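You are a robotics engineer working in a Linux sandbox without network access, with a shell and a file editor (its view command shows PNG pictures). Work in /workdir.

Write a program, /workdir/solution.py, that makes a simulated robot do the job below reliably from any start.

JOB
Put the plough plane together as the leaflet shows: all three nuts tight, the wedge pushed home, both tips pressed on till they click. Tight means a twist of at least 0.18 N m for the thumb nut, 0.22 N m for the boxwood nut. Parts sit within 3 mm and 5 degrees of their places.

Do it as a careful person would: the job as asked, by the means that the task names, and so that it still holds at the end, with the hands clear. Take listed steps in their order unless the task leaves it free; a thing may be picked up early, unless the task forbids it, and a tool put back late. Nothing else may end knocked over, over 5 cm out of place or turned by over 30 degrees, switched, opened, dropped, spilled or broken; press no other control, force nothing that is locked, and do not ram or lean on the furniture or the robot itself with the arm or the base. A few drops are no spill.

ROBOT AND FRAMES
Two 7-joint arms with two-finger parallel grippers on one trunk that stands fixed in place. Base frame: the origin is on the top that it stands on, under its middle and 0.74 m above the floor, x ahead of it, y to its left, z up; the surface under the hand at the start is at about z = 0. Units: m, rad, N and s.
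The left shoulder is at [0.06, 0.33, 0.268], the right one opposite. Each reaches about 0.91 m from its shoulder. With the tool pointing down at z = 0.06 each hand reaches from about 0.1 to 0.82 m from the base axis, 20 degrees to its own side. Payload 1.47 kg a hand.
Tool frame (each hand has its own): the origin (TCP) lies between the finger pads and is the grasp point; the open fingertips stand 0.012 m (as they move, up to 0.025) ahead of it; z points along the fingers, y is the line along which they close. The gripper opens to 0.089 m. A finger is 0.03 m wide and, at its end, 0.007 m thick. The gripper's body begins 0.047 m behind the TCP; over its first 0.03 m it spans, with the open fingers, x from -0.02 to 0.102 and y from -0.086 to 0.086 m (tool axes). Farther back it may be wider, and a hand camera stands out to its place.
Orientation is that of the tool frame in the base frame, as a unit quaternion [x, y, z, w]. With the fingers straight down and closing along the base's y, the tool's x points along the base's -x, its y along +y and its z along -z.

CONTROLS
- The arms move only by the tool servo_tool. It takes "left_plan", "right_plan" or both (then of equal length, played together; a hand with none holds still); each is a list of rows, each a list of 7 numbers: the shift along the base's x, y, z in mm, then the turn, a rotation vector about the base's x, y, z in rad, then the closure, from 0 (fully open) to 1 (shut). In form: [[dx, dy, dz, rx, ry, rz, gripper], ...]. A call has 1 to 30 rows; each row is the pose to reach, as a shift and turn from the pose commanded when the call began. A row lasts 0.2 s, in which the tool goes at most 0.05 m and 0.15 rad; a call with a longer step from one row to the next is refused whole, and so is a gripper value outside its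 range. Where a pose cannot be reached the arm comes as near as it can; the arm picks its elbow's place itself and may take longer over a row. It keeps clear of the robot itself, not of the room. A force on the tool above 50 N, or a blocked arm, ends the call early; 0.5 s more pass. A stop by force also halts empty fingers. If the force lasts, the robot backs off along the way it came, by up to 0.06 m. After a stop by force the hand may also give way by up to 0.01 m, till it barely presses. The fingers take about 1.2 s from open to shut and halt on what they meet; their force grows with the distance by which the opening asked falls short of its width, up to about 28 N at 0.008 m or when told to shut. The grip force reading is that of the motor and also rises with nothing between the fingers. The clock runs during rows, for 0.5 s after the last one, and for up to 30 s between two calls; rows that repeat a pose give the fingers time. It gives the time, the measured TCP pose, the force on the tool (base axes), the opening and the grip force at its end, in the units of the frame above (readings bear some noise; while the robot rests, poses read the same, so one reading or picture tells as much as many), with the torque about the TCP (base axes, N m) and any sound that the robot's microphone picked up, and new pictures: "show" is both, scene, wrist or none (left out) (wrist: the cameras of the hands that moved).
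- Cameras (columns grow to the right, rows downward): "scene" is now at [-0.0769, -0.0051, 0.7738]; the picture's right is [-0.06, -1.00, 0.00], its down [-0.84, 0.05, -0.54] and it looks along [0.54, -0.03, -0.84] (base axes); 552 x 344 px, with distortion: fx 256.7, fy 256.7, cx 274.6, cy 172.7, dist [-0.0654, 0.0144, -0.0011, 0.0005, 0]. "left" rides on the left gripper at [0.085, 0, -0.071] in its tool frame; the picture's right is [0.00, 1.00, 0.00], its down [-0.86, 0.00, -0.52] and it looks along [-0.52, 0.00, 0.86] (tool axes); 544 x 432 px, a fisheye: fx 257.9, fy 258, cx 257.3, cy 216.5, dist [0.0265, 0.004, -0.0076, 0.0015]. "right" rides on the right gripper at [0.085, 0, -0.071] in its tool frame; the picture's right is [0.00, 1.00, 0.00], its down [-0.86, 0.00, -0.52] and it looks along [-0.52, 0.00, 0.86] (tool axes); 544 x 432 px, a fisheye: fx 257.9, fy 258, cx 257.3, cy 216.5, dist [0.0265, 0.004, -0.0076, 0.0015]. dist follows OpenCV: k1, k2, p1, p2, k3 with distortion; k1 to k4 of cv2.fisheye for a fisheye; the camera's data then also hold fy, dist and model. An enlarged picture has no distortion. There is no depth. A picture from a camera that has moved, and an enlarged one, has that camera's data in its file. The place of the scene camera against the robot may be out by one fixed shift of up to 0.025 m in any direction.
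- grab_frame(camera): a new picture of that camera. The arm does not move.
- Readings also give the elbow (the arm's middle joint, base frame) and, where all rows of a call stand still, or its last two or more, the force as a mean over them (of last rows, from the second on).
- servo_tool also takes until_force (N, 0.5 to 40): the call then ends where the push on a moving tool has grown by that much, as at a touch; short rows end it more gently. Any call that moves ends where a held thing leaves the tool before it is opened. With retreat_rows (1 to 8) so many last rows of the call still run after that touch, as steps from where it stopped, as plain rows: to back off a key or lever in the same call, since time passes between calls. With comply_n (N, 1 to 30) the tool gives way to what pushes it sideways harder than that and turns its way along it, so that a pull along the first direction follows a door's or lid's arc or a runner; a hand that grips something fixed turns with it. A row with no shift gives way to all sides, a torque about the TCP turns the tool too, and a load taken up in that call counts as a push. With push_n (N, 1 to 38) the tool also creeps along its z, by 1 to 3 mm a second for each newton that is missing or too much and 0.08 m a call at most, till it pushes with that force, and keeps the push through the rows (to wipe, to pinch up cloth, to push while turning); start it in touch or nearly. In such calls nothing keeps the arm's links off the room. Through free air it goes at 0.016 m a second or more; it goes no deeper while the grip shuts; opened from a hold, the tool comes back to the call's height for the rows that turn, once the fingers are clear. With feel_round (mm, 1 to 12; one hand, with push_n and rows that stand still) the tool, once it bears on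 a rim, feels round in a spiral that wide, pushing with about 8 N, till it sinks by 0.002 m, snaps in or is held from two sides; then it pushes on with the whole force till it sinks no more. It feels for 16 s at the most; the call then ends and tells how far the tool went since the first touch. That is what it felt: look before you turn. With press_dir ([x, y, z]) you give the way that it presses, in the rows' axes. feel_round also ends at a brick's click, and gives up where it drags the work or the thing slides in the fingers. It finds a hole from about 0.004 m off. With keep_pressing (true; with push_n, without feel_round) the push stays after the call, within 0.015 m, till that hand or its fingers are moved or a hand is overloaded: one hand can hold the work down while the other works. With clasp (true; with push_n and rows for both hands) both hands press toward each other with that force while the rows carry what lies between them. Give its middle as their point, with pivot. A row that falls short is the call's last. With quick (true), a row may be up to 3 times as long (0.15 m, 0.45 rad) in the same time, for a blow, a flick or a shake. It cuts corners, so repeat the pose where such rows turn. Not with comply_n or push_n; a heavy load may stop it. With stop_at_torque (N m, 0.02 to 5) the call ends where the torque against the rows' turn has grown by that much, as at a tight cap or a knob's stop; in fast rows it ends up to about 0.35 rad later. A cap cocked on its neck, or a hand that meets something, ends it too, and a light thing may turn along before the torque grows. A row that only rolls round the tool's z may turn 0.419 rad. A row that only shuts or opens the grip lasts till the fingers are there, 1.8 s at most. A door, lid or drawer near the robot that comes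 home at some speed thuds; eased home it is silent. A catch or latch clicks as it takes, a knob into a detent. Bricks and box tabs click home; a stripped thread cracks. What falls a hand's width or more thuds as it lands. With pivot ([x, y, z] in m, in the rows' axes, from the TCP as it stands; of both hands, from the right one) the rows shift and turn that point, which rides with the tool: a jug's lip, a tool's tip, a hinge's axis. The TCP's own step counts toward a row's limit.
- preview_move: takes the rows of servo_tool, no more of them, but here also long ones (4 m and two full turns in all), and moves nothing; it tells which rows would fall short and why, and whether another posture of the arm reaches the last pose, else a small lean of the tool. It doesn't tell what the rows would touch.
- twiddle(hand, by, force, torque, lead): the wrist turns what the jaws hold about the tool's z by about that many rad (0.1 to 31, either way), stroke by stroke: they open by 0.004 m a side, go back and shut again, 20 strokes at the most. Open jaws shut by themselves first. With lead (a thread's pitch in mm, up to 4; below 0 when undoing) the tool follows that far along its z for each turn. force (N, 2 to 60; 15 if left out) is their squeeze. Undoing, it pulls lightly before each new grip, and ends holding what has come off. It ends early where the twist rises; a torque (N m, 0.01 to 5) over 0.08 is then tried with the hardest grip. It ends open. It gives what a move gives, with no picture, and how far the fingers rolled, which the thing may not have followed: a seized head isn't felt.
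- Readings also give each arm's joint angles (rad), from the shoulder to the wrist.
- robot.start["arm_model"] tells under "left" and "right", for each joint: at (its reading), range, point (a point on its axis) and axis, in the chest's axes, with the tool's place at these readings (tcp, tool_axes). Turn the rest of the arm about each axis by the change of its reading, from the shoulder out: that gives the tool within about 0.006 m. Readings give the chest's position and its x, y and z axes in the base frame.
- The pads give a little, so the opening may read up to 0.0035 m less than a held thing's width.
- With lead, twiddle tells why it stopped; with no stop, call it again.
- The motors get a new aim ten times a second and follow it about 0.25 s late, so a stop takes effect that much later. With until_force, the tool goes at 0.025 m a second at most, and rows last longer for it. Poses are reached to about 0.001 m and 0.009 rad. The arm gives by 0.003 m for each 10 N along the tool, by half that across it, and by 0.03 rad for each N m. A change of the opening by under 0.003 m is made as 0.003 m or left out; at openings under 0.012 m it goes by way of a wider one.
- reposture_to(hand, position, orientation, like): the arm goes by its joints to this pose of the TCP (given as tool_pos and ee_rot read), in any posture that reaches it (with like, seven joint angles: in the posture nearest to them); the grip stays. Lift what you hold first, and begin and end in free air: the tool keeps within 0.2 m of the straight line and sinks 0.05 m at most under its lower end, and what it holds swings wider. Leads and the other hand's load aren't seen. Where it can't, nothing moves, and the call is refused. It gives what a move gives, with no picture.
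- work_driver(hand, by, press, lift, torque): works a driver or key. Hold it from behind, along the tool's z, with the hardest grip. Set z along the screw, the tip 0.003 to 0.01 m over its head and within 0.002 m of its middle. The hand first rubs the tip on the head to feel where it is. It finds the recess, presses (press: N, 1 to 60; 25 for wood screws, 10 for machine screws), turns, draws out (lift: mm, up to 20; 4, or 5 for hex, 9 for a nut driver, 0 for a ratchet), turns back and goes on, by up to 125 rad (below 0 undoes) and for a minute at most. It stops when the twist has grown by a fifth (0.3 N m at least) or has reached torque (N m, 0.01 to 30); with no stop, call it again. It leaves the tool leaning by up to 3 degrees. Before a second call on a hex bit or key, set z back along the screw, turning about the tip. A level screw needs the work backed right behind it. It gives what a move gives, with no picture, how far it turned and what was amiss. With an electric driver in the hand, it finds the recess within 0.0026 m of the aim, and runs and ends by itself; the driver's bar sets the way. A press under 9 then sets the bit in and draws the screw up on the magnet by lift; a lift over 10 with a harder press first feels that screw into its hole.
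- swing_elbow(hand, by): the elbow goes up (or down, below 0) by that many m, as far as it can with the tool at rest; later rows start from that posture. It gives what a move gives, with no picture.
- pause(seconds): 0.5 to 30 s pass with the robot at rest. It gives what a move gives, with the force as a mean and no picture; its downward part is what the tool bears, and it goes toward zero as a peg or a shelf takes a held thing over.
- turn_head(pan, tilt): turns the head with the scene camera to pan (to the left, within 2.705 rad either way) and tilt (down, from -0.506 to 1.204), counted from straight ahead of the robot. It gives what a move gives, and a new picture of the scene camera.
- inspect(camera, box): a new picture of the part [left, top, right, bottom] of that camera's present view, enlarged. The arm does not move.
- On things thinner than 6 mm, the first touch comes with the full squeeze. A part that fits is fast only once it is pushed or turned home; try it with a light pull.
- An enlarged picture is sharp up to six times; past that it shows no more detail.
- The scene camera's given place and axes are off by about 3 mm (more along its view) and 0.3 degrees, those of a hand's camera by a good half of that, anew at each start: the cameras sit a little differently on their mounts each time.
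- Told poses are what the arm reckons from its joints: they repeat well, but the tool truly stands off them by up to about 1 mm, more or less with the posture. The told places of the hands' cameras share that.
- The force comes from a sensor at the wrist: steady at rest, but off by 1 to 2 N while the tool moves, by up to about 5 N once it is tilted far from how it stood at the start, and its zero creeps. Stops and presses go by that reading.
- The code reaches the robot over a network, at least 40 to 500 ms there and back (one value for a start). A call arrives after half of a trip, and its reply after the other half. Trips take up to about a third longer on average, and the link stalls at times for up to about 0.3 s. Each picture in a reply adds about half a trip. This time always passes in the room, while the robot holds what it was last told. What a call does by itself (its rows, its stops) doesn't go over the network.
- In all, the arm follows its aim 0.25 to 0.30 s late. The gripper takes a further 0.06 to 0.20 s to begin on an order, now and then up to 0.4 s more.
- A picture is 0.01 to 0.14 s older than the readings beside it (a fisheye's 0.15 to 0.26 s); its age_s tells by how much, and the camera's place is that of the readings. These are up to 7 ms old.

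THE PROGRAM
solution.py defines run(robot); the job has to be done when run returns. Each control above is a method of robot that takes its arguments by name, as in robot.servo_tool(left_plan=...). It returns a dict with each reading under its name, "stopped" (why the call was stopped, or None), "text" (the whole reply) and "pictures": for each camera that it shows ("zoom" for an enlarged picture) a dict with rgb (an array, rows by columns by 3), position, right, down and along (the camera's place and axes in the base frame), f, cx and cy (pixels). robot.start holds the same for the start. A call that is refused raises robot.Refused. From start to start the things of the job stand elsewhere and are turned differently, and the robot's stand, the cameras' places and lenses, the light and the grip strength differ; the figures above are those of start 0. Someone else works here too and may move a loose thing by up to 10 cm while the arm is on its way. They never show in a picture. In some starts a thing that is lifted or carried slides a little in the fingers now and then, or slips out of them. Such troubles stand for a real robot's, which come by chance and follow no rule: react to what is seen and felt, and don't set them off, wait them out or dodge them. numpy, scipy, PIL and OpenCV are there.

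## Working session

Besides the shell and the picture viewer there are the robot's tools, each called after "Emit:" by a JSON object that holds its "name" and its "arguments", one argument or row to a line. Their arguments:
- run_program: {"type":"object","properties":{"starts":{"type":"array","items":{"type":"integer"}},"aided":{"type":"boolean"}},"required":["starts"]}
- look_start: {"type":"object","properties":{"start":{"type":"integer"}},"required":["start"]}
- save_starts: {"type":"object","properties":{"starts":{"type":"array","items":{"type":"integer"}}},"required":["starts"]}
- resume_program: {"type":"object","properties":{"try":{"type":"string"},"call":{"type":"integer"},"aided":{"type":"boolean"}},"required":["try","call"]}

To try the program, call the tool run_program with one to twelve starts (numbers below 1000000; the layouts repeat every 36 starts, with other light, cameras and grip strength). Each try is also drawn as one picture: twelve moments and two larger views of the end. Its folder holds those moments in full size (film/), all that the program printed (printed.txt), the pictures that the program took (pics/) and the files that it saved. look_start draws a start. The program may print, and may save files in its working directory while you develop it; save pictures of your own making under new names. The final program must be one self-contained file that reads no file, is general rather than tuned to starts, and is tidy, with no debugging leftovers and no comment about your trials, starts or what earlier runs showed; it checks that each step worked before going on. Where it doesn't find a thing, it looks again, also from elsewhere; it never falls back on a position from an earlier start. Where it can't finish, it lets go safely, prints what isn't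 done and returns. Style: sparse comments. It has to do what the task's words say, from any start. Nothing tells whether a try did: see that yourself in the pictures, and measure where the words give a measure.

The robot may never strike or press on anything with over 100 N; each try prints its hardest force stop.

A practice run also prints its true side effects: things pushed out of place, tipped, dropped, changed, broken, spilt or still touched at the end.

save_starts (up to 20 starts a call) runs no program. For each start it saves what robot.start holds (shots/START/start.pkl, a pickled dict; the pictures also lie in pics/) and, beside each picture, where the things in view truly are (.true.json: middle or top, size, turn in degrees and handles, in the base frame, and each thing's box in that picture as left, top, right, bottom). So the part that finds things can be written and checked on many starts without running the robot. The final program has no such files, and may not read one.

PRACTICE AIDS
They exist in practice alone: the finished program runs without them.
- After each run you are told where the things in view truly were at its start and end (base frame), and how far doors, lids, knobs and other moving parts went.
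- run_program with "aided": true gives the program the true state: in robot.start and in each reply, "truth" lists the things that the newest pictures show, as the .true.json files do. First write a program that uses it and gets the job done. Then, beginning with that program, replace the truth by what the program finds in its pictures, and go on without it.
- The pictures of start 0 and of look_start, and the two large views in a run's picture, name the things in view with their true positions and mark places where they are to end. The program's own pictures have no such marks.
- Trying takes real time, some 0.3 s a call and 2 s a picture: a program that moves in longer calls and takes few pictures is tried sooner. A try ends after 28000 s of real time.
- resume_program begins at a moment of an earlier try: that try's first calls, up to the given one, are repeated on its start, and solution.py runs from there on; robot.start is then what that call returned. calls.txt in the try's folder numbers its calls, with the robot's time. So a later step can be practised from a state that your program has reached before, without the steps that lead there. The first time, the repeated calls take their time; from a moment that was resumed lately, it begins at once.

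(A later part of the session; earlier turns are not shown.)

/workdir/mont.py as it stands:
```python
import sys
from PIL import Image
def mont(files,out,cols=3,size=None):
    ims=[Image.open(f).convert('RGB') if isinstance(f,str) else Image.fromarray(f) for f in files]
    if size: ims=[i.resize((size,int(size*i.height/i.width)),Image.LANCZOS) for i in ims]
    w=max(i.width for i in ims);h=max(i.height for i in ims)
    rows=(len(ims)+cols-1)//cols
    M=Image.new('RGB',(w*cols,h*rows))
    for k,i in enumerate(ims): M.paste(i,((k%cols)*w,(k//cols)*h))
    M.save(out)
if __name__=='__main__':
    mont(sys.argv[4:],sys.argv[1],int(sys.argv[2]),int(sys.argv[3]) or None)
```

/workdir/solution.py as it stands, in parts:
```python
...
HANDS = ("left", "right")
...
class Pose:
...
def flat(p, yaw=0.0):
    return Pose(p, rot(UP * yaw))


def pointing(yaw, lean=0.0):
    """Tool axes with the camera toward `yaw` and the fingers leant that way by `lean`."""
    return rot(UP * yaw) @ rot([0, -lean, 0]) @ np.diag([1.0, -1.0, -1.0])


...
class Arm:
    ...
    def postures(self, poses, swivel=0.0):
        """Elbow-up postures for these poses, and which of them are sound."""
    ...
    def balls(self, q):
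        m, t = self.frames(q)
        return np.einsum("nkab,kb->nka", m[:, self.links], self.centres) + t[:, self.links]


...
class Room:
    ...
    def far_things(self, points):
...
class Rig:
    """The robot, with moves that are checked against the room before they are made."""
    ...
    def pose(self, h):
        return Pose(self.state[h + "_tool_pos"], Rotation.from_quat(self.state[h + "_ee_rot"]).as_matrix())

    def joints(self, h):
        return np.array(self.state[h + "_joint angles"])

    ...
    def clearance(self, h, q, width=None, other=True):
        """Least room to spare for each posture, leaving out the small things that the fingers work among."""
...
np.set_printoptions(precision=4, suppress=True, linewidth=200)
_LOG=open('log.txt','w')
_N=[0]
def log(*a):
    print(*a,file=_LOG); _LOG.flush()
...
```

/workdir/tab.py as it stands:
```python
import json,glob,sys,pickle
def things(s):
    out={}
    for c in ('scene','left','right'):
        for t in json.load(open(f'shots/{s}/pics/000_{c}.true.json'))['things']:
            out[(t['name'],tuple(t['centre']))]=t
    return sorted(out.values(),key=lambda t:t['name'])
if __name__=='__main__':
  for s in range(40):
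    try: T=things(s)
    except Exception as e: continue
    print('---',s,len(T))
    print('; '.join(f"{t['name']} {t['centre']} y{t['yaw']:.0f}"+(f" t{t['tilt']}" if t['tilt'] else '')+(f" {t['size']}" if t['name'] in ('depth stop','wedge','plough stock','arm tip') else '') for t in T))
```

```bash
cd /workdir; cat dev/d_shape.py; cat dev/geo_fit.py
```

```text
# ---------------------------------------------------------------- shapes and their fit to pictures

class Shape:
    """Faces that hide what lies behind them and edges that show in a picture; sizes are given in mm."""

    def __init__(self):
        self.faces, self.edges = [], []

    def face(self, *corners):
        c = np.array(corners) * MM
        self.faces += [(c[0], a, b) for a, b in zip(c[1:], c[2:])]

    def edge(self, a, b, n1, n2, sharp=True):
        self.edges.append([np.array(a) * MM, np.array(b) * MM, unit(n1), unit(n2), np.full(3, float(sharp))])

    def prism(self, outline, z0, z1, foot=True):
        """An upright prism on an anticlockwise outline."""
        low, high = (np.c_[outline, np.full(len(outline), float(z))] for z in (z0, z1))
        sides = unit(np.cross(np.roll(low, -1, 0) - low, UP))
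        for i in range(len(low)):
            k = (i + 1) % len(low)
            self.face(low[i], low[k], high[k], high[i])
            self.face(high.mean(0), high[i], high[k])
            self.face(low.mean(0), low[k], low[i])
            self.edge(high[i], high[k], sides[i], UP)
            self.edge(low[i], high[i], sides[i], sides[i - 1], sides[i] @ sides[i - 1] < 0.8)
            if foot:
                self.edge(low[i], low[k], sides[i], -UP)
        return self

    def box(self, x0, x1, y0, y1, z0, z1, foot=True):
        return self.prism([(x0, y0), (x1, y0), (x1, y1), (x0, y1)], z0, z1, foot)

    def lathe(self, profile, x=0.0, y=0.0, faint=(), n=32):
        """A turned part; its profile of (radius, height) runs up the outside and over the top."""
        out = np.array([level(a) for a in np.arange(n) * 2 * np.pi / n])
        mid = unit(out + np.roll(out, -1, 0))
        rings = [out * r * 1.003 + [x, y, z] for r, z in profile]
        normals = [unit(mid * (z1 - z0) - UP * (r1 - r0)) for (r0, z0), (r1, z1) in zip(profile, profile[1:])]
        for j, ring in enumerate(rings):
            for i in range(n):
                k = (i + 1) % n
                if j < len(normals):
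                    self.face(ring[i], ring[k], rings[j + 1][k], rings[j + 1][i])
                    if profile[j + 1][1] > profile[j][1] + 0.05:
                        self.edge(ring[i], rings[j + 1][i], normals[j][i], normals[j][i - 1], False)
                if profile[j][0] > 0:
                    self.edge(ring[i], ring[k], normals[max(j - 1, 0)][i], normals[min(j, len(normals) - 1)][i], j not in faint)
        return self

    def mark(self, points, normal):
        """A closed line on a face."""
        for a, b in zip(points, np.roll(points, -1, 0)):
            self.edge(a, b, normal, normal)
        return self

    def bore(self, x, y, z, radius):
        return self.mark([level(a) * radius * 1.003 + [x, y, z] for a in np.arange(32) * np.pi / 16], UP)

    def done(self):
        self.faces, self.edges = np.array(self.faces), np.array(self.edges)
        return self

    def samples(self, eye, spacing):
        """Points and directions along the edges that can show from `eye`."""
        a, b, n1, n2, sharp = self.edges.transpose(1, 0, 2)
        view = unit(eye - (a + b) / 2)
        f1, f2 = (view * n1).sum(1), (view * n2).sum(1)
        shows = ((f1 * f2 < 0) | ((sharp[:, 0] > 0) & (np.maximum(f1, f2) > 0.1))) & (norm(b - a) > 1e-5)
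        counts = np.where(shows, np.maximum(1, np.round(norm(b - a) / spacing)), 0).astype(int)
        index = np.repeat(np.arange(len(a)), counts)
        t = (np.arange(len(index)) - np.repeat(np.cumsum(counts) - counts, counts) + 0.5) / counts[index]
        self.picked = index, t  #DBG
        return a[index] + t[:, None] * (b - a)[index], unit(b - a)[index]


def hidden(eye, points, faces, slack=0.0004):
    """Which points lie behind one of the triangles."""
    a, b, c = (faces - eye).transpose(1, 0, 2)
    volume = (a * np.cross(b, c)).sum(1)
    keep = np.abs(volume) > 1e-14
    planes = [(np.cross(u, v)[keep] / volume[keep, None]).astype(np.float32) for u, v in ((a, b), (b, c), (c, a))]
    d = points - eye
    d = (d * (1 - slack / norm(d))[:, None]).astype(np.float32)
    u, v, w = (d @ x.T for x in planes)
    return ((u >= 0) & (v >= 0) & (w >= 0) & (u + v + w > 1)).any(1)


class View:
    """A picture with its camera."""

    def __init__(self, picture, blockers=()):
        self.rgb = picture["rgb"]
        axes = Rotation.from_matrix(np.array([picture["right"], picture["down"], picture["along"]]).T).as_matrix()
        self.told = self.pose = Pose(picture["position"], axes)
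        self.f = vec(picture["f"], picture.get("fy", picture["f"]))
        self.centre = vec(picture["cx"], picture["cy"])
        self.model, self.dist = picture.get("model"), picture.get("dist")
        self.blockers = list(blockers)
        self.cache = {}

    def project(self, points):
        v = self.pose.inv()(points)
        n = v[..., :2] / np.maximum(v[..., 2:], 1e-3)
        r = np.maximum(norm(n), 1e-9)[..., None]
        if self.model == "fisheye":
            a = np.arctan(r)
            n = n / r * a * (1 + sum(k * a ** (2 * i + 2) for i, k in enumerate(self.dist)))
        elif self.model:
            r = np.minimum(r, 1.6)
            n = n * (1 + self.dist[0] * r ** 2 + self.dist[1] * r ** 4)
        return n * self.f + self.centre

    def inside(self, uv, border=2):
        height, width = self.rgb.shape[:2]
        ok = ((uv >= border) & (uv <= vec(width, height) - 1 - border)).all(-1)
        return ok & (norm(uv - self.centre) < 265) if self.model == "fisheye" else ok

    def pixel(self, point):
        """The size of a pixel at this point."""
        v = self.pose.inv()(point)
        return (norm(v) if self.model == "fisheye" else v[2]) / self.f[0]

    def gradients(self):
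        if "gradients" not in self.cache:
            image = np.sqrt(cv2.GaussianBlur(self.rgb.astype(np.float32), (0, 0), 1.1) + 10)
            grey = image.mean(2, keepdims=True)
            image = grey + 2.0 * (image - grey)
            gx, gy = (cv2.Sobel(image, cv2.CV_32F, dx, 1 - dx, ksize=3) / 8 for dx in (1, 0))
            self.cache["gradients"] = gx, gy, max(0.05, 2.5 * np.median(np.sqrt((gx ** 2 + gy ** 2).sum(2))))
        return self.cache["gradients"]


class Outline:
    """A shape's edges in one view, and where the picture has edges across them."""

    def __init__(self, view, shape, pose, reach, others=(), focus=None):
        pixel = view.pixel(pose(shape.edges[:, 0].mean(0)))
        points, along = shape.samples(pose.inv()(view.pose.p), max(0.0008, 4 * pixel))
        points, along = pose(points), along @ pose.m.T
        uv = view.project(points)
        keep = view.inside(uv, 4)
        if focus is not None:
            keep &= focus(pose.inv()(points))
        for thing, place in [(shape, pose), *others, *view.blockers]:
            if keep.any():
                keep[keep] = ~hidden(place.inv()(view.pose.p), place.inv()(points[keep]), thing.faces)
        self.picked = [x[keep] for x in shape.picked]  #DBG
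        self.view, self.points, self.uv, self.pixel = view, points[keep], uv[keep], pixel
        tangent = unit(view.project(self.points + 1e-4 * along[keep]) - self.uv)
        self.normal = tangent[:, ::-1] * [1, -1]
        self.pull = np.stack([((view.project(self.points + 1e-5 * e) - self.uv) * self.normal).sum(1) / 1e-5
                              for e in np.eye(3)], 1)
        self.span = int(np.clip(1.2 * reach / pixel, 5, 150))
        offsets = np.arange(-self.span, self.span + 1)
        self.peak = self.where = np.zeros((0, len(offsets)))
        if not keep.any():
            return
        gx, gy, floor = view.gradients()
        across = alongside = 0
        for side in (-1.5, 0, 1.5):
            at = (self.uv + side * tangent)[:, None] + offsets[:, None] * self.normal[:, None]
            x, y = (cv2.remap(g, at.astype(np.float32), None, cv2.INTER_CUBIC) for g in (gx, gy))
            across = across + x * self.normal[:, :1, None] + y * self.normal[:, 1:, None]
            alongside = alongside + x * tangent[:, :1, None] + y * tangent[:, 1:, None]
        r, stray = norm(across) / 3, norm(alongside) / 3
        before, after = np.roll(r, 1, 1), np.roll(r, -1, 1)
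        top = (r > before) & (r >= after) & (r > floor) & (stray < 0.5 * r) & (np.abs(offsets) < self.span)
        self.peak = top * r / (r + 3 * floor)
        self.where = offsets + top * 0.5 * (before - after) / np.minimum(before - 2 * r + after, -1e-6)

    def jacobian(self, about):
        return np.c_[self.pull, np.cross(self.points - about, self.pull)]

    def scores(self, shifts, tolerance):
        """Edge evidence for each row of shifts (pixels along the normals)."""
        soft = ndimage.maximum_filter1d(self.peak, 2 * int(tolerance / 2) + 1, 1)
        soft = ndimage.gaussian_filter1d(soft, max(0.6, tolerance / 2), 1)
        index = np.clip(np.rint(shifts).astype(int) + self.span, 0, 2 * self.span)
        return soft[np.arange(len(soft)), index].sum(1)

    def match(self, shift, sigma):
        """The likely offset of each edge point, and the trust in it."""
        w = self.peak * np.exp(-0.5 * ((self.where - shift[:, None]) / sigma) ** 2)
        total = w.sum(1)
        return (w * self.where).sum(1) / np.maximum(total, 1e-9), total / (total + 0.15)

    def support(self):
        return ((self.peak > 0) & (np.abs(self.where) < max(1.3, 0.00025 / self.pixel))).any(1)


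def settle(outlines, jacobians, prior, start, widest):
    """Least squares on the edges, with a window that narrows; `prior` is the spread of each unknown."""
    x = np.array(start, float)
    for share in (1, 0.7, 0.5, 0.35, 0.25, 0.15, 0, 0):
        a, b = np.diag(1 / np.array(prior) ** 2), np.zeros(len(x))
        for o, jac in zip(outlines, jacobians):
            sigma = max(1.2, 0.00015 / o.pixel, share * widest / o.pixel)
            target, trust = o.match(jac @ x, sigma)
            weighted = jac.T * trust * 0.3 / max(1.0, 0.00015 / o.pixel) ** 2
            a, b = a + weighted @ jac, b + weighted @ target
        x = np.linalg.solve(a, b)
    return x, np.linalg.inv(a)


def fit(views, shape, pose, reach=0.004, spin=0.0, rise=0.0, rock=0.0, others=(), focus=None, axes=None):
    """The pose at which the shape's edges lie on the pictures' edges, and the share of them that do.

    The search covers `reach` sideways and `spin` in yaw; `rise` and `rock` are the spreads of height and tilt.
    """
    axes = np.eye(3) if axes is None else axes
    basis = np.kron(np.eye(2), axes)
    prior = np.maximum(vec(reach, reach, rise, rock, rock, spin), 1e-6)
    for stage in range(3):
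        outlines = [Outline(v, shape, pose, 0.002, others, focus) for v in views]
        points = np.vstack([o.points for o in outlines])
        if len(points) < 12:
            return pose, 0.0
        about = points.mean(0) if spin else pose.p
        lever = np.sqrt((norm(points - about) ** 2).mean())
        start, cell = np.zeros(6), max(reach / 10, spin * lever / 10)
        if stage == 0:
            outlines = [Outline(v, shape, pose, 1.4 * reach + 1.5 * spin * lever, others, focus) for v in views]
        outlines = [o for o in outlines if len(o.points)]
        jacobians = [o.jacobian(about) @ basis for o in outlines]
        if stage == 0:
            side = np.linspace(-reach, reach, 2 * int(round(reach / cell)) + 1)
            turns = np.linspace(-spin, spin, 2 * int(round(spin * lever / cell)) + 1)
            tries = np.insert(grid(side, side, turns), [2, 2, 2], 0, 1)
            start = tries[np.argmax(sum(o.scores(tries @ j.T, cell / o.pixel) for o, j in zip(outlines, jacobians)))]
        x, _ = settle(outlines, jacobians, prior, start, (1.5 * cell, 0.0005, 0.0003)[stage])
        x = basis @ x
        pose = pose.turned(x[3:], about).shifted(x[:3])
    support = np.concatenate([Outline(v, shape, pose, 0.001, others, focus).support() for v in views])
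    return pose, support.mean() if len(support) >= 12 else 0.0
import sys,pickle,time; sys.path.insert(0,'.')
for f in('a_geom','b_arm','d_shape'): exec(open(f'dev/{f}.py').read())
from mont import mont
np.set_printoptions(precision=2,suppress=True,linewidth=200)
def L(r,n): return View(pickle.load(open(f'runs/{r}/{n}.pkl','rb')))
def draw(v,items,scale=1):
    im=v.rgb.copy() if scale==1 else cv2.resize(v.rgb,None,fx=scale,fy=scale,interpolation=cv2.INTER_CUBIC)
    for sh,po,*rest in items:
        o=Outline(v,sh,po,0.001,*rest)
        if len(o.uv)==0: continue
        for p,s in zip(o.uv,o.support()): cv2.circle(im,tuple(np.int32(((p+.5)*scale-.5)*16)),14,(0,255,0) if s else (255,0,0),-1,cv2.LINE_AA,4)
    return im
def joint(groups,dims,free,widths=(0.002,0.0015,0.001,0.0007,0.0005,0.0003,0.0003),dimprior=2.0):
    """groups: dict(build, pose, views, cam(key), yaw free). Fits poses (x,y,yaw), dims, mounts."""
    cams=sorted({g['cam'] for g in groups}); mount={c:Pose() for c in cams}
    n=3*len(groups)+6*len(cams)+len(free)
    for W in widths:
        O,J=[],[]
        for gi,g in enumerate(groups):
            sh=g['build'](dims); var={}
            for k in free:
                s2=g['build']({**dims,k:dims[k]+0.01})
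                if s2.edges.shape==sh.edges.shape and np.abs(s2.edges[:,:2]-sh.edges[:,:2]).max()>0: var[k]=s2
            for v in g['views']:
                v.pose=v.told*mount[g['cam']]
                o=Outline(v,sh,g['pose'],3*W+0.001)
                if len(o.points)==0: continue
                j=np.zeros((len(o.points),n)); j[:,3*gi:3*gi+3]=o.jacobian(g['pose'].p)[:,[0,1,5]]
                c0=3*len(groups)+6*cams.index(g['cam'])
                j[:,c0:c0+6]=-o.jacobian(v.pose.p)@np.kron(np.eye(2),v.pose.m)
                idx,t=o.picked
                for k,s2 in var.items():
                    d=(s2.edges-sh.edges)[idx]; d=(d[:,0]*(1-t[:,None])+d[:,1]*t[:,None])@g['pose'].m.T/0.01
                    j[:,n-len(free)+free.index(k)]=(d*o.pull).sum(1)
                # a small shift of each view by itself
                O.append(o);J.append(j)
        m=len(O); J=[np.c_[j,np.zeros((len(j),3*m))] for j in J]
        for i,(o,j) in enumerate(zip(O,J)): j[:,n+3*i:n+3*i+3]=o.pull
        prior=np.r_[[0.005,0.005,0.05]*len(groups),([0.002]*3+[0.003]*3)*len(cams),[dimprior]*len(free),[0.0001]*3*m]
        x,cov=settle(O,J,prior,np.zeros(len(prior)),W)
        for gi,g in enumerate(groups): g['pose']=g['pose'].turned(UP*x[3*gi+2]).shifted([x[3*gi],x[3*gi+1],0])
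        for ci,c in enumerate(cams):
            d=x[3*len(groups)+6*ci:][:6]; mount[c]=mount[c]*Pose(d[:3],rot(d[3:]))
        for i,k in enumerate(free): dims[k]+=x[n-len(free)+i]
    for g in groups:
        for v in g['views']: v.pose=v.told*mount[g['cam']]
    for c in cams: print(c,'mount mm',mount[c].p*1000,'deg',np.degrees(rotvec(mount[c].m)))
    print(', '.join(f'{k}={dims[k]:.2f}({np.sqrt(cov[n-len(free)+i,n-len(free)+i]):.2f})' for i,k in enumerate(free)))
    print('view shifts',np.round(x[n:]*1000,2))
    for g in groups: print(g['build'].__name__,g['pose'].p*1000,np.degrees(g['pose'].yaw))
    return mount
def stock(d):
    s=Shape(); L,W,H,c,g=d['sL'],d['sW'],d['sH'],d['sc'],d['sg']
    s.prism([(-L,W),(-L,-W+c),(-L+c,-W),(-g,-W),(-g,W)],0,H).prism([(g,W),(g,-W),(L-c,-W),(L,-W+c),(L,W)],0,H).box(-g,g,-W,W,0,d['sF'])
    s.box(d['k0'],d['k1'],W,d['ky'],d['kz0'],d['kz1']).box(d['k2'],d['k3'],W,d['ky'],d['kz0'],d['kz1'])
    s.bore(-d['hx'],d['hy'],H,d['hr']).bore(d['hx'],d['hy'],H,d['hr'])
    s.lathe([(d['tr'],d['sF']),(d['tr'],d['tz']-.8),(d['tr']-.8,d['tz']),(0,d['tz'])],0,d['ty'],n=16)
    s.mark([(d['m0'],-W,d['mz0']),(d['m1'],-W,d['mz0']),(d['m1'],-W,d['mz1']),(d['m0'],-W,d['mz1'])],[0,-1,0])
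    s.mark([(d['n0'],W,d['mz0']),(d['n1'],W,d['mz0']),(d['n1'],W,d['mz1']),(d['n0'],W,d['mz1'])],[0,1,0])
    s.prism([(d['i0'],-W),(d['i2'],d['iy2']),(d['i3'],d['iy3']),(d['i1'],-W)],d['iz0'],d['iz1'])
    return s.done()
def fence(d):
    s=Shape()
    s.box(-d['jL'],d['jL'],d['jy0'],d['jy1'],0,d['jH'])
    s.box(-d['fL'],d['fL'],d['fy0'],d['fy1'],d['jH'],d['fH']).box(-d['fL'],d['fL'],d['py0'],d['fy1'],d['fH'],d['pH'])
    for x in(-d['ax'],d['ax']):
        s.box(x-d['bL'],x+d['bL'],d['by0'],d['by1'],d['jH'],d['bH'])
        s.lathe([(d['ar'],d['bH']),(d['ar'],d['az0']),(d['ar']-1.5,d['az0']+.5),(d['ar']-1.5,d['az1']-2),(d['ar2'],d['az1']),(d['ar3'],d['az2']),(d['er'],d['az2']),(d['er'],d['ez']),(d['er2'],113),(0,113)],x,0)
    return s.done()
def rack(d):
    s=Shape()
    s.box(d['rx0'],d['rx1'],-d['rW'],d['rW'],0,d['rH']).box(d['bx0'],d['bx1'],-d['bW'],d['bW'],d['rH'],d['rbH'])
    for x in(0,55):
        s.lathe([(d['wr'],d['wz0']),(d['wR'],d['wz0']),(d['wR'],d['wz1']),(d['wr'],d['wz1']),(d['wr'],d['wz0'])],x,0)
        s.lathe([(d['pr'],d['rH']),(d['pr'],d['pz0']),(d['pr2'],d['pz']),(0,d['pz'])],x,0)
    return s.done()
def collar(d): return Shape().lathe([(d['cr'],0),(d['cR'],0),(d['cR'],d['cz']),(d['cR2'],12),(d['cr'],12),(d['cr'],0)]).done()
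def nut(d): return Shape().lathe([(d['nr'],0),(d['nR0'],0),(d['nR'],d['nz0']),(d['nR'],d['nz1']),(d['nRg'],d['nzg']),(d['nR'],d['nz2']),(d['nR'],d['nz3']),(d['nR2'],16),(d['nr'],16),(d['nr'],0)]).done()
def tip(d): return Shape().lathe([(0,0),(d['pR'],0),(d['pR'],d['pz1']),(d['pR2'],d['pH2']),(0,d['pH2'])]).done()
def thumb(d): return Shape().lathe([(d['ur'],0),(d['uR0'],0),(d['uR0'],d['uz']),(d['uR'],d['uz']),(d['uR'],d['uH']),(d['ur'],d['uH']),(d['ur'],0)]).done()
def stop(d):
    s=Shape().box(-d['dW'],d['dW'],d['dy0'],d['dy1'],0,d['dT']).box(-d['dL'],d['dL'],d['dy1'],d['dy2'],0,d['dH']).bore(0,0,d['dT'],d['dr'])
    return s.done()
def wedge(d):
    a=np.radians([-150,-120,-90,-60,-30,0,30,60,90,120,150]); 
    head=[(d['ec']+d['eR']*np.cos(t),d['eR']*np.sin(t)) for t in a]
    return Shape().prism([(-47,-d['e0']),(d['ex'],-d['e1']),(d['ex'],-d['e2']),*head,(d['ex'],d['e2']),(d['ex'],d['e1']),(-47,d['e0'])],0,d['eH']).done()
D=dict(sL=100,sW=22,sH=28,sc=10,sg=7.5,sF=25,k0=-98,k1=-18,k2=2,k3=98,ky=36,kz0=12.5,kz1=15.5,hx=60,hy=1,hr=8.5,tr=3,tz=40,ty=-2,m0=17,m1=39.5,mz0=7.5,mz1=20.5,n0=-14,n1=-3,i0=40,i1=44,i2=49.5,iy2=-31.5,i3=51.5,iy3=-29.5,iz0=9,iz1=19,
 jL=121,jy0=-35,jy1=75,jH=18,fL=99,fy0=13,fy1=58,fH=30,py0=40,pH=34,ax=60,bL=16,by0=-15.5,by1=15.5,bH=35,ar=8,az0=78,az1=100,ar2=8,ar3=6,az2=103,er=4.7,ez=112,er2=3.7,
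 rx0=-30,rx1=140,rW=30,rH=6,bx0=106,bx1=114,bW=26,rbH=16,wr=8.7,wR=17,wz0=17,wz1=21,pr=7,pz0=22,pr2=6,pz=23,
 cr=8.5,cR=18,cz=11,cR2=17,nr=8,nR0=18,nR=19,nz0=1,nz1=5,nRg=17.5,nzg=6,nz2=7,nz3=13,nR2=17,pR=7.5,pz1=13,pR2=5.5,pH2=17,ur=3,uR0=7,uz=3,uR=12.7,uH=15,dW=7,dy0=-17,dy1=27,dy2=31,dT=6,dL=22,dH=18,dr=3.3,e0=3,e1=9,e2=6,ex=20,ec=36,eR=11,eH=11)
A='006_start30';B='009_start33'
def G(b,p,yaw,cam,run,names): return dict(build=b,pose=flat([*p,0],np.radians(yaw)),cam=cam,views=[L(run,n) for n in names.split()])
if __name__=='__main__':
    groups=[G(stock,(.295,-.117),88,'A',A,'s_a s_a2 s_b s_c s_c2 s_top'),G(fence,(.499,.035),0,'A',A,'f_a f_a2 f_b f_top'),G(rack,(.694,-.035),0,'A',A,'w_a w_top'),
      G(collar,(.499,-.049),0,'A',A,'collar f_a f_top s_c'),G(nut,(.393,-.098),0,'A',A,'nut nut_top s_a2 s_b s_c s_top'),G(tip,(.514,-.102),0,'A',A,'tip f_top'),
      G(stock,(.248,-.093),81,'B',B,'s_a s_b s_c s_d'),
      G(wedge,(.316,.2),66,'C',B,'w_b w_c w_d'),G(thumb,(.626,.165),0,'C',B,'t_a t_b'),G(stop,(.785,.079),14,'C',B,'d_a d_b')]
    for g in groups:
        sh=g['build'](D); p0=g['pose']
        if g['build'] in(wedge,stop):
            c=[fit(g['views'],sh,flat(p0.p,p0.yaw+k*np.pi)*Pose([0,-0.007*(g['build'] is stop),0]),0.005,0.05) for k in(0,1)]
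            g['pose'],sc=max(c,key=lambda c:c[1]); print([x[1] for x in c])
        else:
            t=time.time(); g['pose'],sc=fit(g['views'],sh,p0,0.004,0.03 if g['build'] in(stock,) else 0); print(g['build'].__name__,sc,time.time()-t)
    joint(groups,D,list(D),widths=(0.0015,0.001,0.001,0.0007,0.0005,0.0003,0.0003),dimprior=0.7)
    pickle.dump(D,open('/tmp/D.pkl','wb'))
    ims=[draw(v,[(g['build'](D),g['pose'])]) for g in groups for v in g['views']]
    mont([ims[i] for i in(1,2,5,6,7,8,9,10,25)],'/tmp/m1.png',3)
    mont([ims[i] for i in(12,16,22,28,30,31,33,34)],'/tmp/m2.png',4,410)
```

```bash
cd /workdir; sed -n '/^def run/,$p' solution.py; python3 tab.py 2>/dev/null | head -0; python3 - <<'E'
import pickle,sys
sys.path.insert(0,'.')
src=open('solution.py').read().replace("_LOG=open('log.txt','w')","_LOG=open('/tmp/log.txt','w')")
exec(src)
class R: start=pickle.load(open('shots/28/start.pkl','rb'))
g=Rig(R)
g.room.fence=flat([0.5,-0.035,0],np.pi); g.room.leaflet=flat([0.493,-0.26,0],np.pi)
for h in HANDS:
    print(h,g.joints(h),g.pose(h).p,g.clearance(h,g.joints(h)))
    arm=g.arms[h]
    b=arm.balls(g.joints(h))[0]
    print(np.c_[b,g.room.far_things(b)-arm.radii])
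goal=Pose([0.35,-0.22,0.35],pointing(0.5))
for sw in(0,.45,-.45,.9):
    q,ok=g.arms['right'].postures([goal],sw); print(sw,q,ok,g.clearance('right',q))
E
```

```text
def run(robot):
    g=Rig(robot); g.room.fence=flat([0.5,-0.035,0],np.pi); g.room.leaflet=flat([0.493,-0.26,0],np.pi)
    def zoom(h,P,size,name):
        x=g.pose(h); d=x.inv()(P)-CAMP; v=vec(d[1],-.8559*d[0]-.5172*d[2],-.5172*d[0]+.8559*d[2])
        th=np.arctan2(norm(v[:2]),v[2]); uv=258*th*(1+.0265*th*th)*unit(v[:2])+[257.3,216.5]; hh=size/2/norm(d)*258
        z=g.call('inspect',camera=h,box=[max(0,int(uv[0]-hh)),max(0,int(uv[1]-hh)),min(544,int(uv[0]+hh)),min(432,int(uv[1]+hh))])['pictures']['zoom']
        z['tool']=(x.p,x.m,g.width(h))
        show(name,z['rgb']); keep(name,z)
    def shot(h,P,az,size,name,up=0.06,back=0.0):
        M=pointing(np.radians(az))
        try: g.travel(h,Pose(np.array(P)+UP*up+back*M[:,0],M))
        except Failed as e: print(name,e); return
        zoom(h,P,size,name)
    h='left'
    g.travel('right',Pose([0.35,-0.22,0.35],pointing(0.5)))
    g.travel(h,Pose([0.4,0.27,0.08],pointing(0)))
    for s,n in((1,'a'),(-1,'b')): zoom(h,g.pose(h)([0,s*0.048,0.0]),0.06,'fi_'+n)
    zoom(h,g.pose(h)([0,0,0.0]),0.13,'fi_c')
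    g.grip(h,0.03); zoom(h,g.pose(h)([0,0,0.01]),0.07,'fi_d')
    g.grip(h,0.0); zoom(h,g.pose(h)([0,0,0.01]),0.07,'fi_e')
    g.grip(h,OPEN)
    for n,P,size in(('tip',[0.301,0.104,0.009],0.05),('thumb',[0.399,0.107,0.008],0.05),('wedge',[0.479,0.103,0.005],0.11),('wash',[0.305,0.035,0.019],0.055),('nut',[0.24,-0.022,0.008],0.06)):
        for az in(-160,-70,60): shot(h,P,az,size,f'{n}_{az}',0.07,0.01)
    for az in(-160,-90,0,90): shot(h,[0.44,-0.035,0.09],az,0.07,f'arm_{az}',0.07,0.03)
    for az in(90,0,-90): shot(h,[0.5,-0.05,0.04],az,0.24,f'fence_{az}',0.15,0.0)
left [ 0.463 -0.101  0.049  2.039  0.005  1.203 -2.634] [0.4488 0.1115 0.2678] [0.1072]
[[0.0601 0.3301 0.0481 0.2135]
 [0.0601 0.3301 0.1281 0.2375]
 [0.0601 0.3301 0.1981 0.247 ]
 [0.0601 0.3301 0.2681 0.2476]
 [0.0244 0.2585 0.2681 0.173 ]
 [0.0296 0.2894 0.3576 0.2073]
 [0.0448 0.3378 0.4372 0.2694]
 [0.0549 0.3662 0.4871 0.2829]
 [0.1159 0.3831 0.5654 0.3409]
 [0.0792 0.3177 0.565  0.2677]
 [0.1033 0.3037 0.6373 0.2734]
 [0.1603 0.2719 0.6121 0.2829]
 [0.2173 0.24   0.587  0.2991]
 [0.2735 0.2257 0.5655 0.3333]
 [0.3452 0.22   0.5403 0.3923]
 [0.4019 0.1826 0.5143 0.4139]
 [0.3823 0.1477 0.5142 0.3839]
 [0.4487 0.1106 0.5173 0.4331]
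 [0.4487 0.1106 0.4673 0.4305]
 [0.4487 0.1106 0.4173 0.4228]]
right [ 0.808 -0.29  -0.361  2.124 -0.105  1.29  -2.651] [ 0.4286 -0.1755  0.2955] [-0.]
[[ 0.0601 -0.3299  0.0481  0.0911]
 [ 0.0601 -0.3299  0.1281  0.1061]
 [ 0.0601 -0.3299  0.1981  0.1011]
 [ 0.0601 -0.3299  0.2681  0.0991]
 [ 0.0023 -0.2746  0.2681  0.1564]
 [ 0.0062 -0.314   0.3543  0.117 ]
 [ 0.0265 -0.3651  0.431   0.0739]
 [ 0.0299 -0.4021  0.4759  0.0369]
 [ 0.0813 -0.436   0.5554 -0.    ]
 [ 0.0481 -0.3692  0.563   0.0668]
 [ 0.0707 -0.3664  0.637   0.0696]
 [ 0.1301 -0.3348  0.6177  0.1062]
 [ 0.1895 -0.3031  0.5984  0.1399]
 [ 0.2474 -0.2892  0.5819  0.1558]
 [ 0.3209 -0.284   0.5626  0.167 ]
 [ 0.38   -0.2468  0.5426  0.1962]
 [ 0.3611 -0.2115  0.5426  0.2315]
 [ 0.4282 -0.1757  0.5456  0.2633]
 [ 0.4283 -0.1757  0.4956  0.2703]
 [ 0.4283 -0.1757  0.4456  0.2723]]
0 [[ 0.3625 -0.5666  0.      2.2075  0.0001  1.5007 -0.1374]] [ True] [-0.0041]
0.45 [[-0.2976 -0.6543  0.45    2.1971  0.2681  1.5496 -0.4372]] [ True] [0.0971]
-0.45 [[ 1.0225 -0.6544 -0.45    2.1974 -0.2679  1.5495  0.1624]] [ True] [-0.0833]
0.9 [[-1.1015 -0.9839  0.9     2.1673  0.6698  1.7517 -0.9476]] [False] [0.0081]
```

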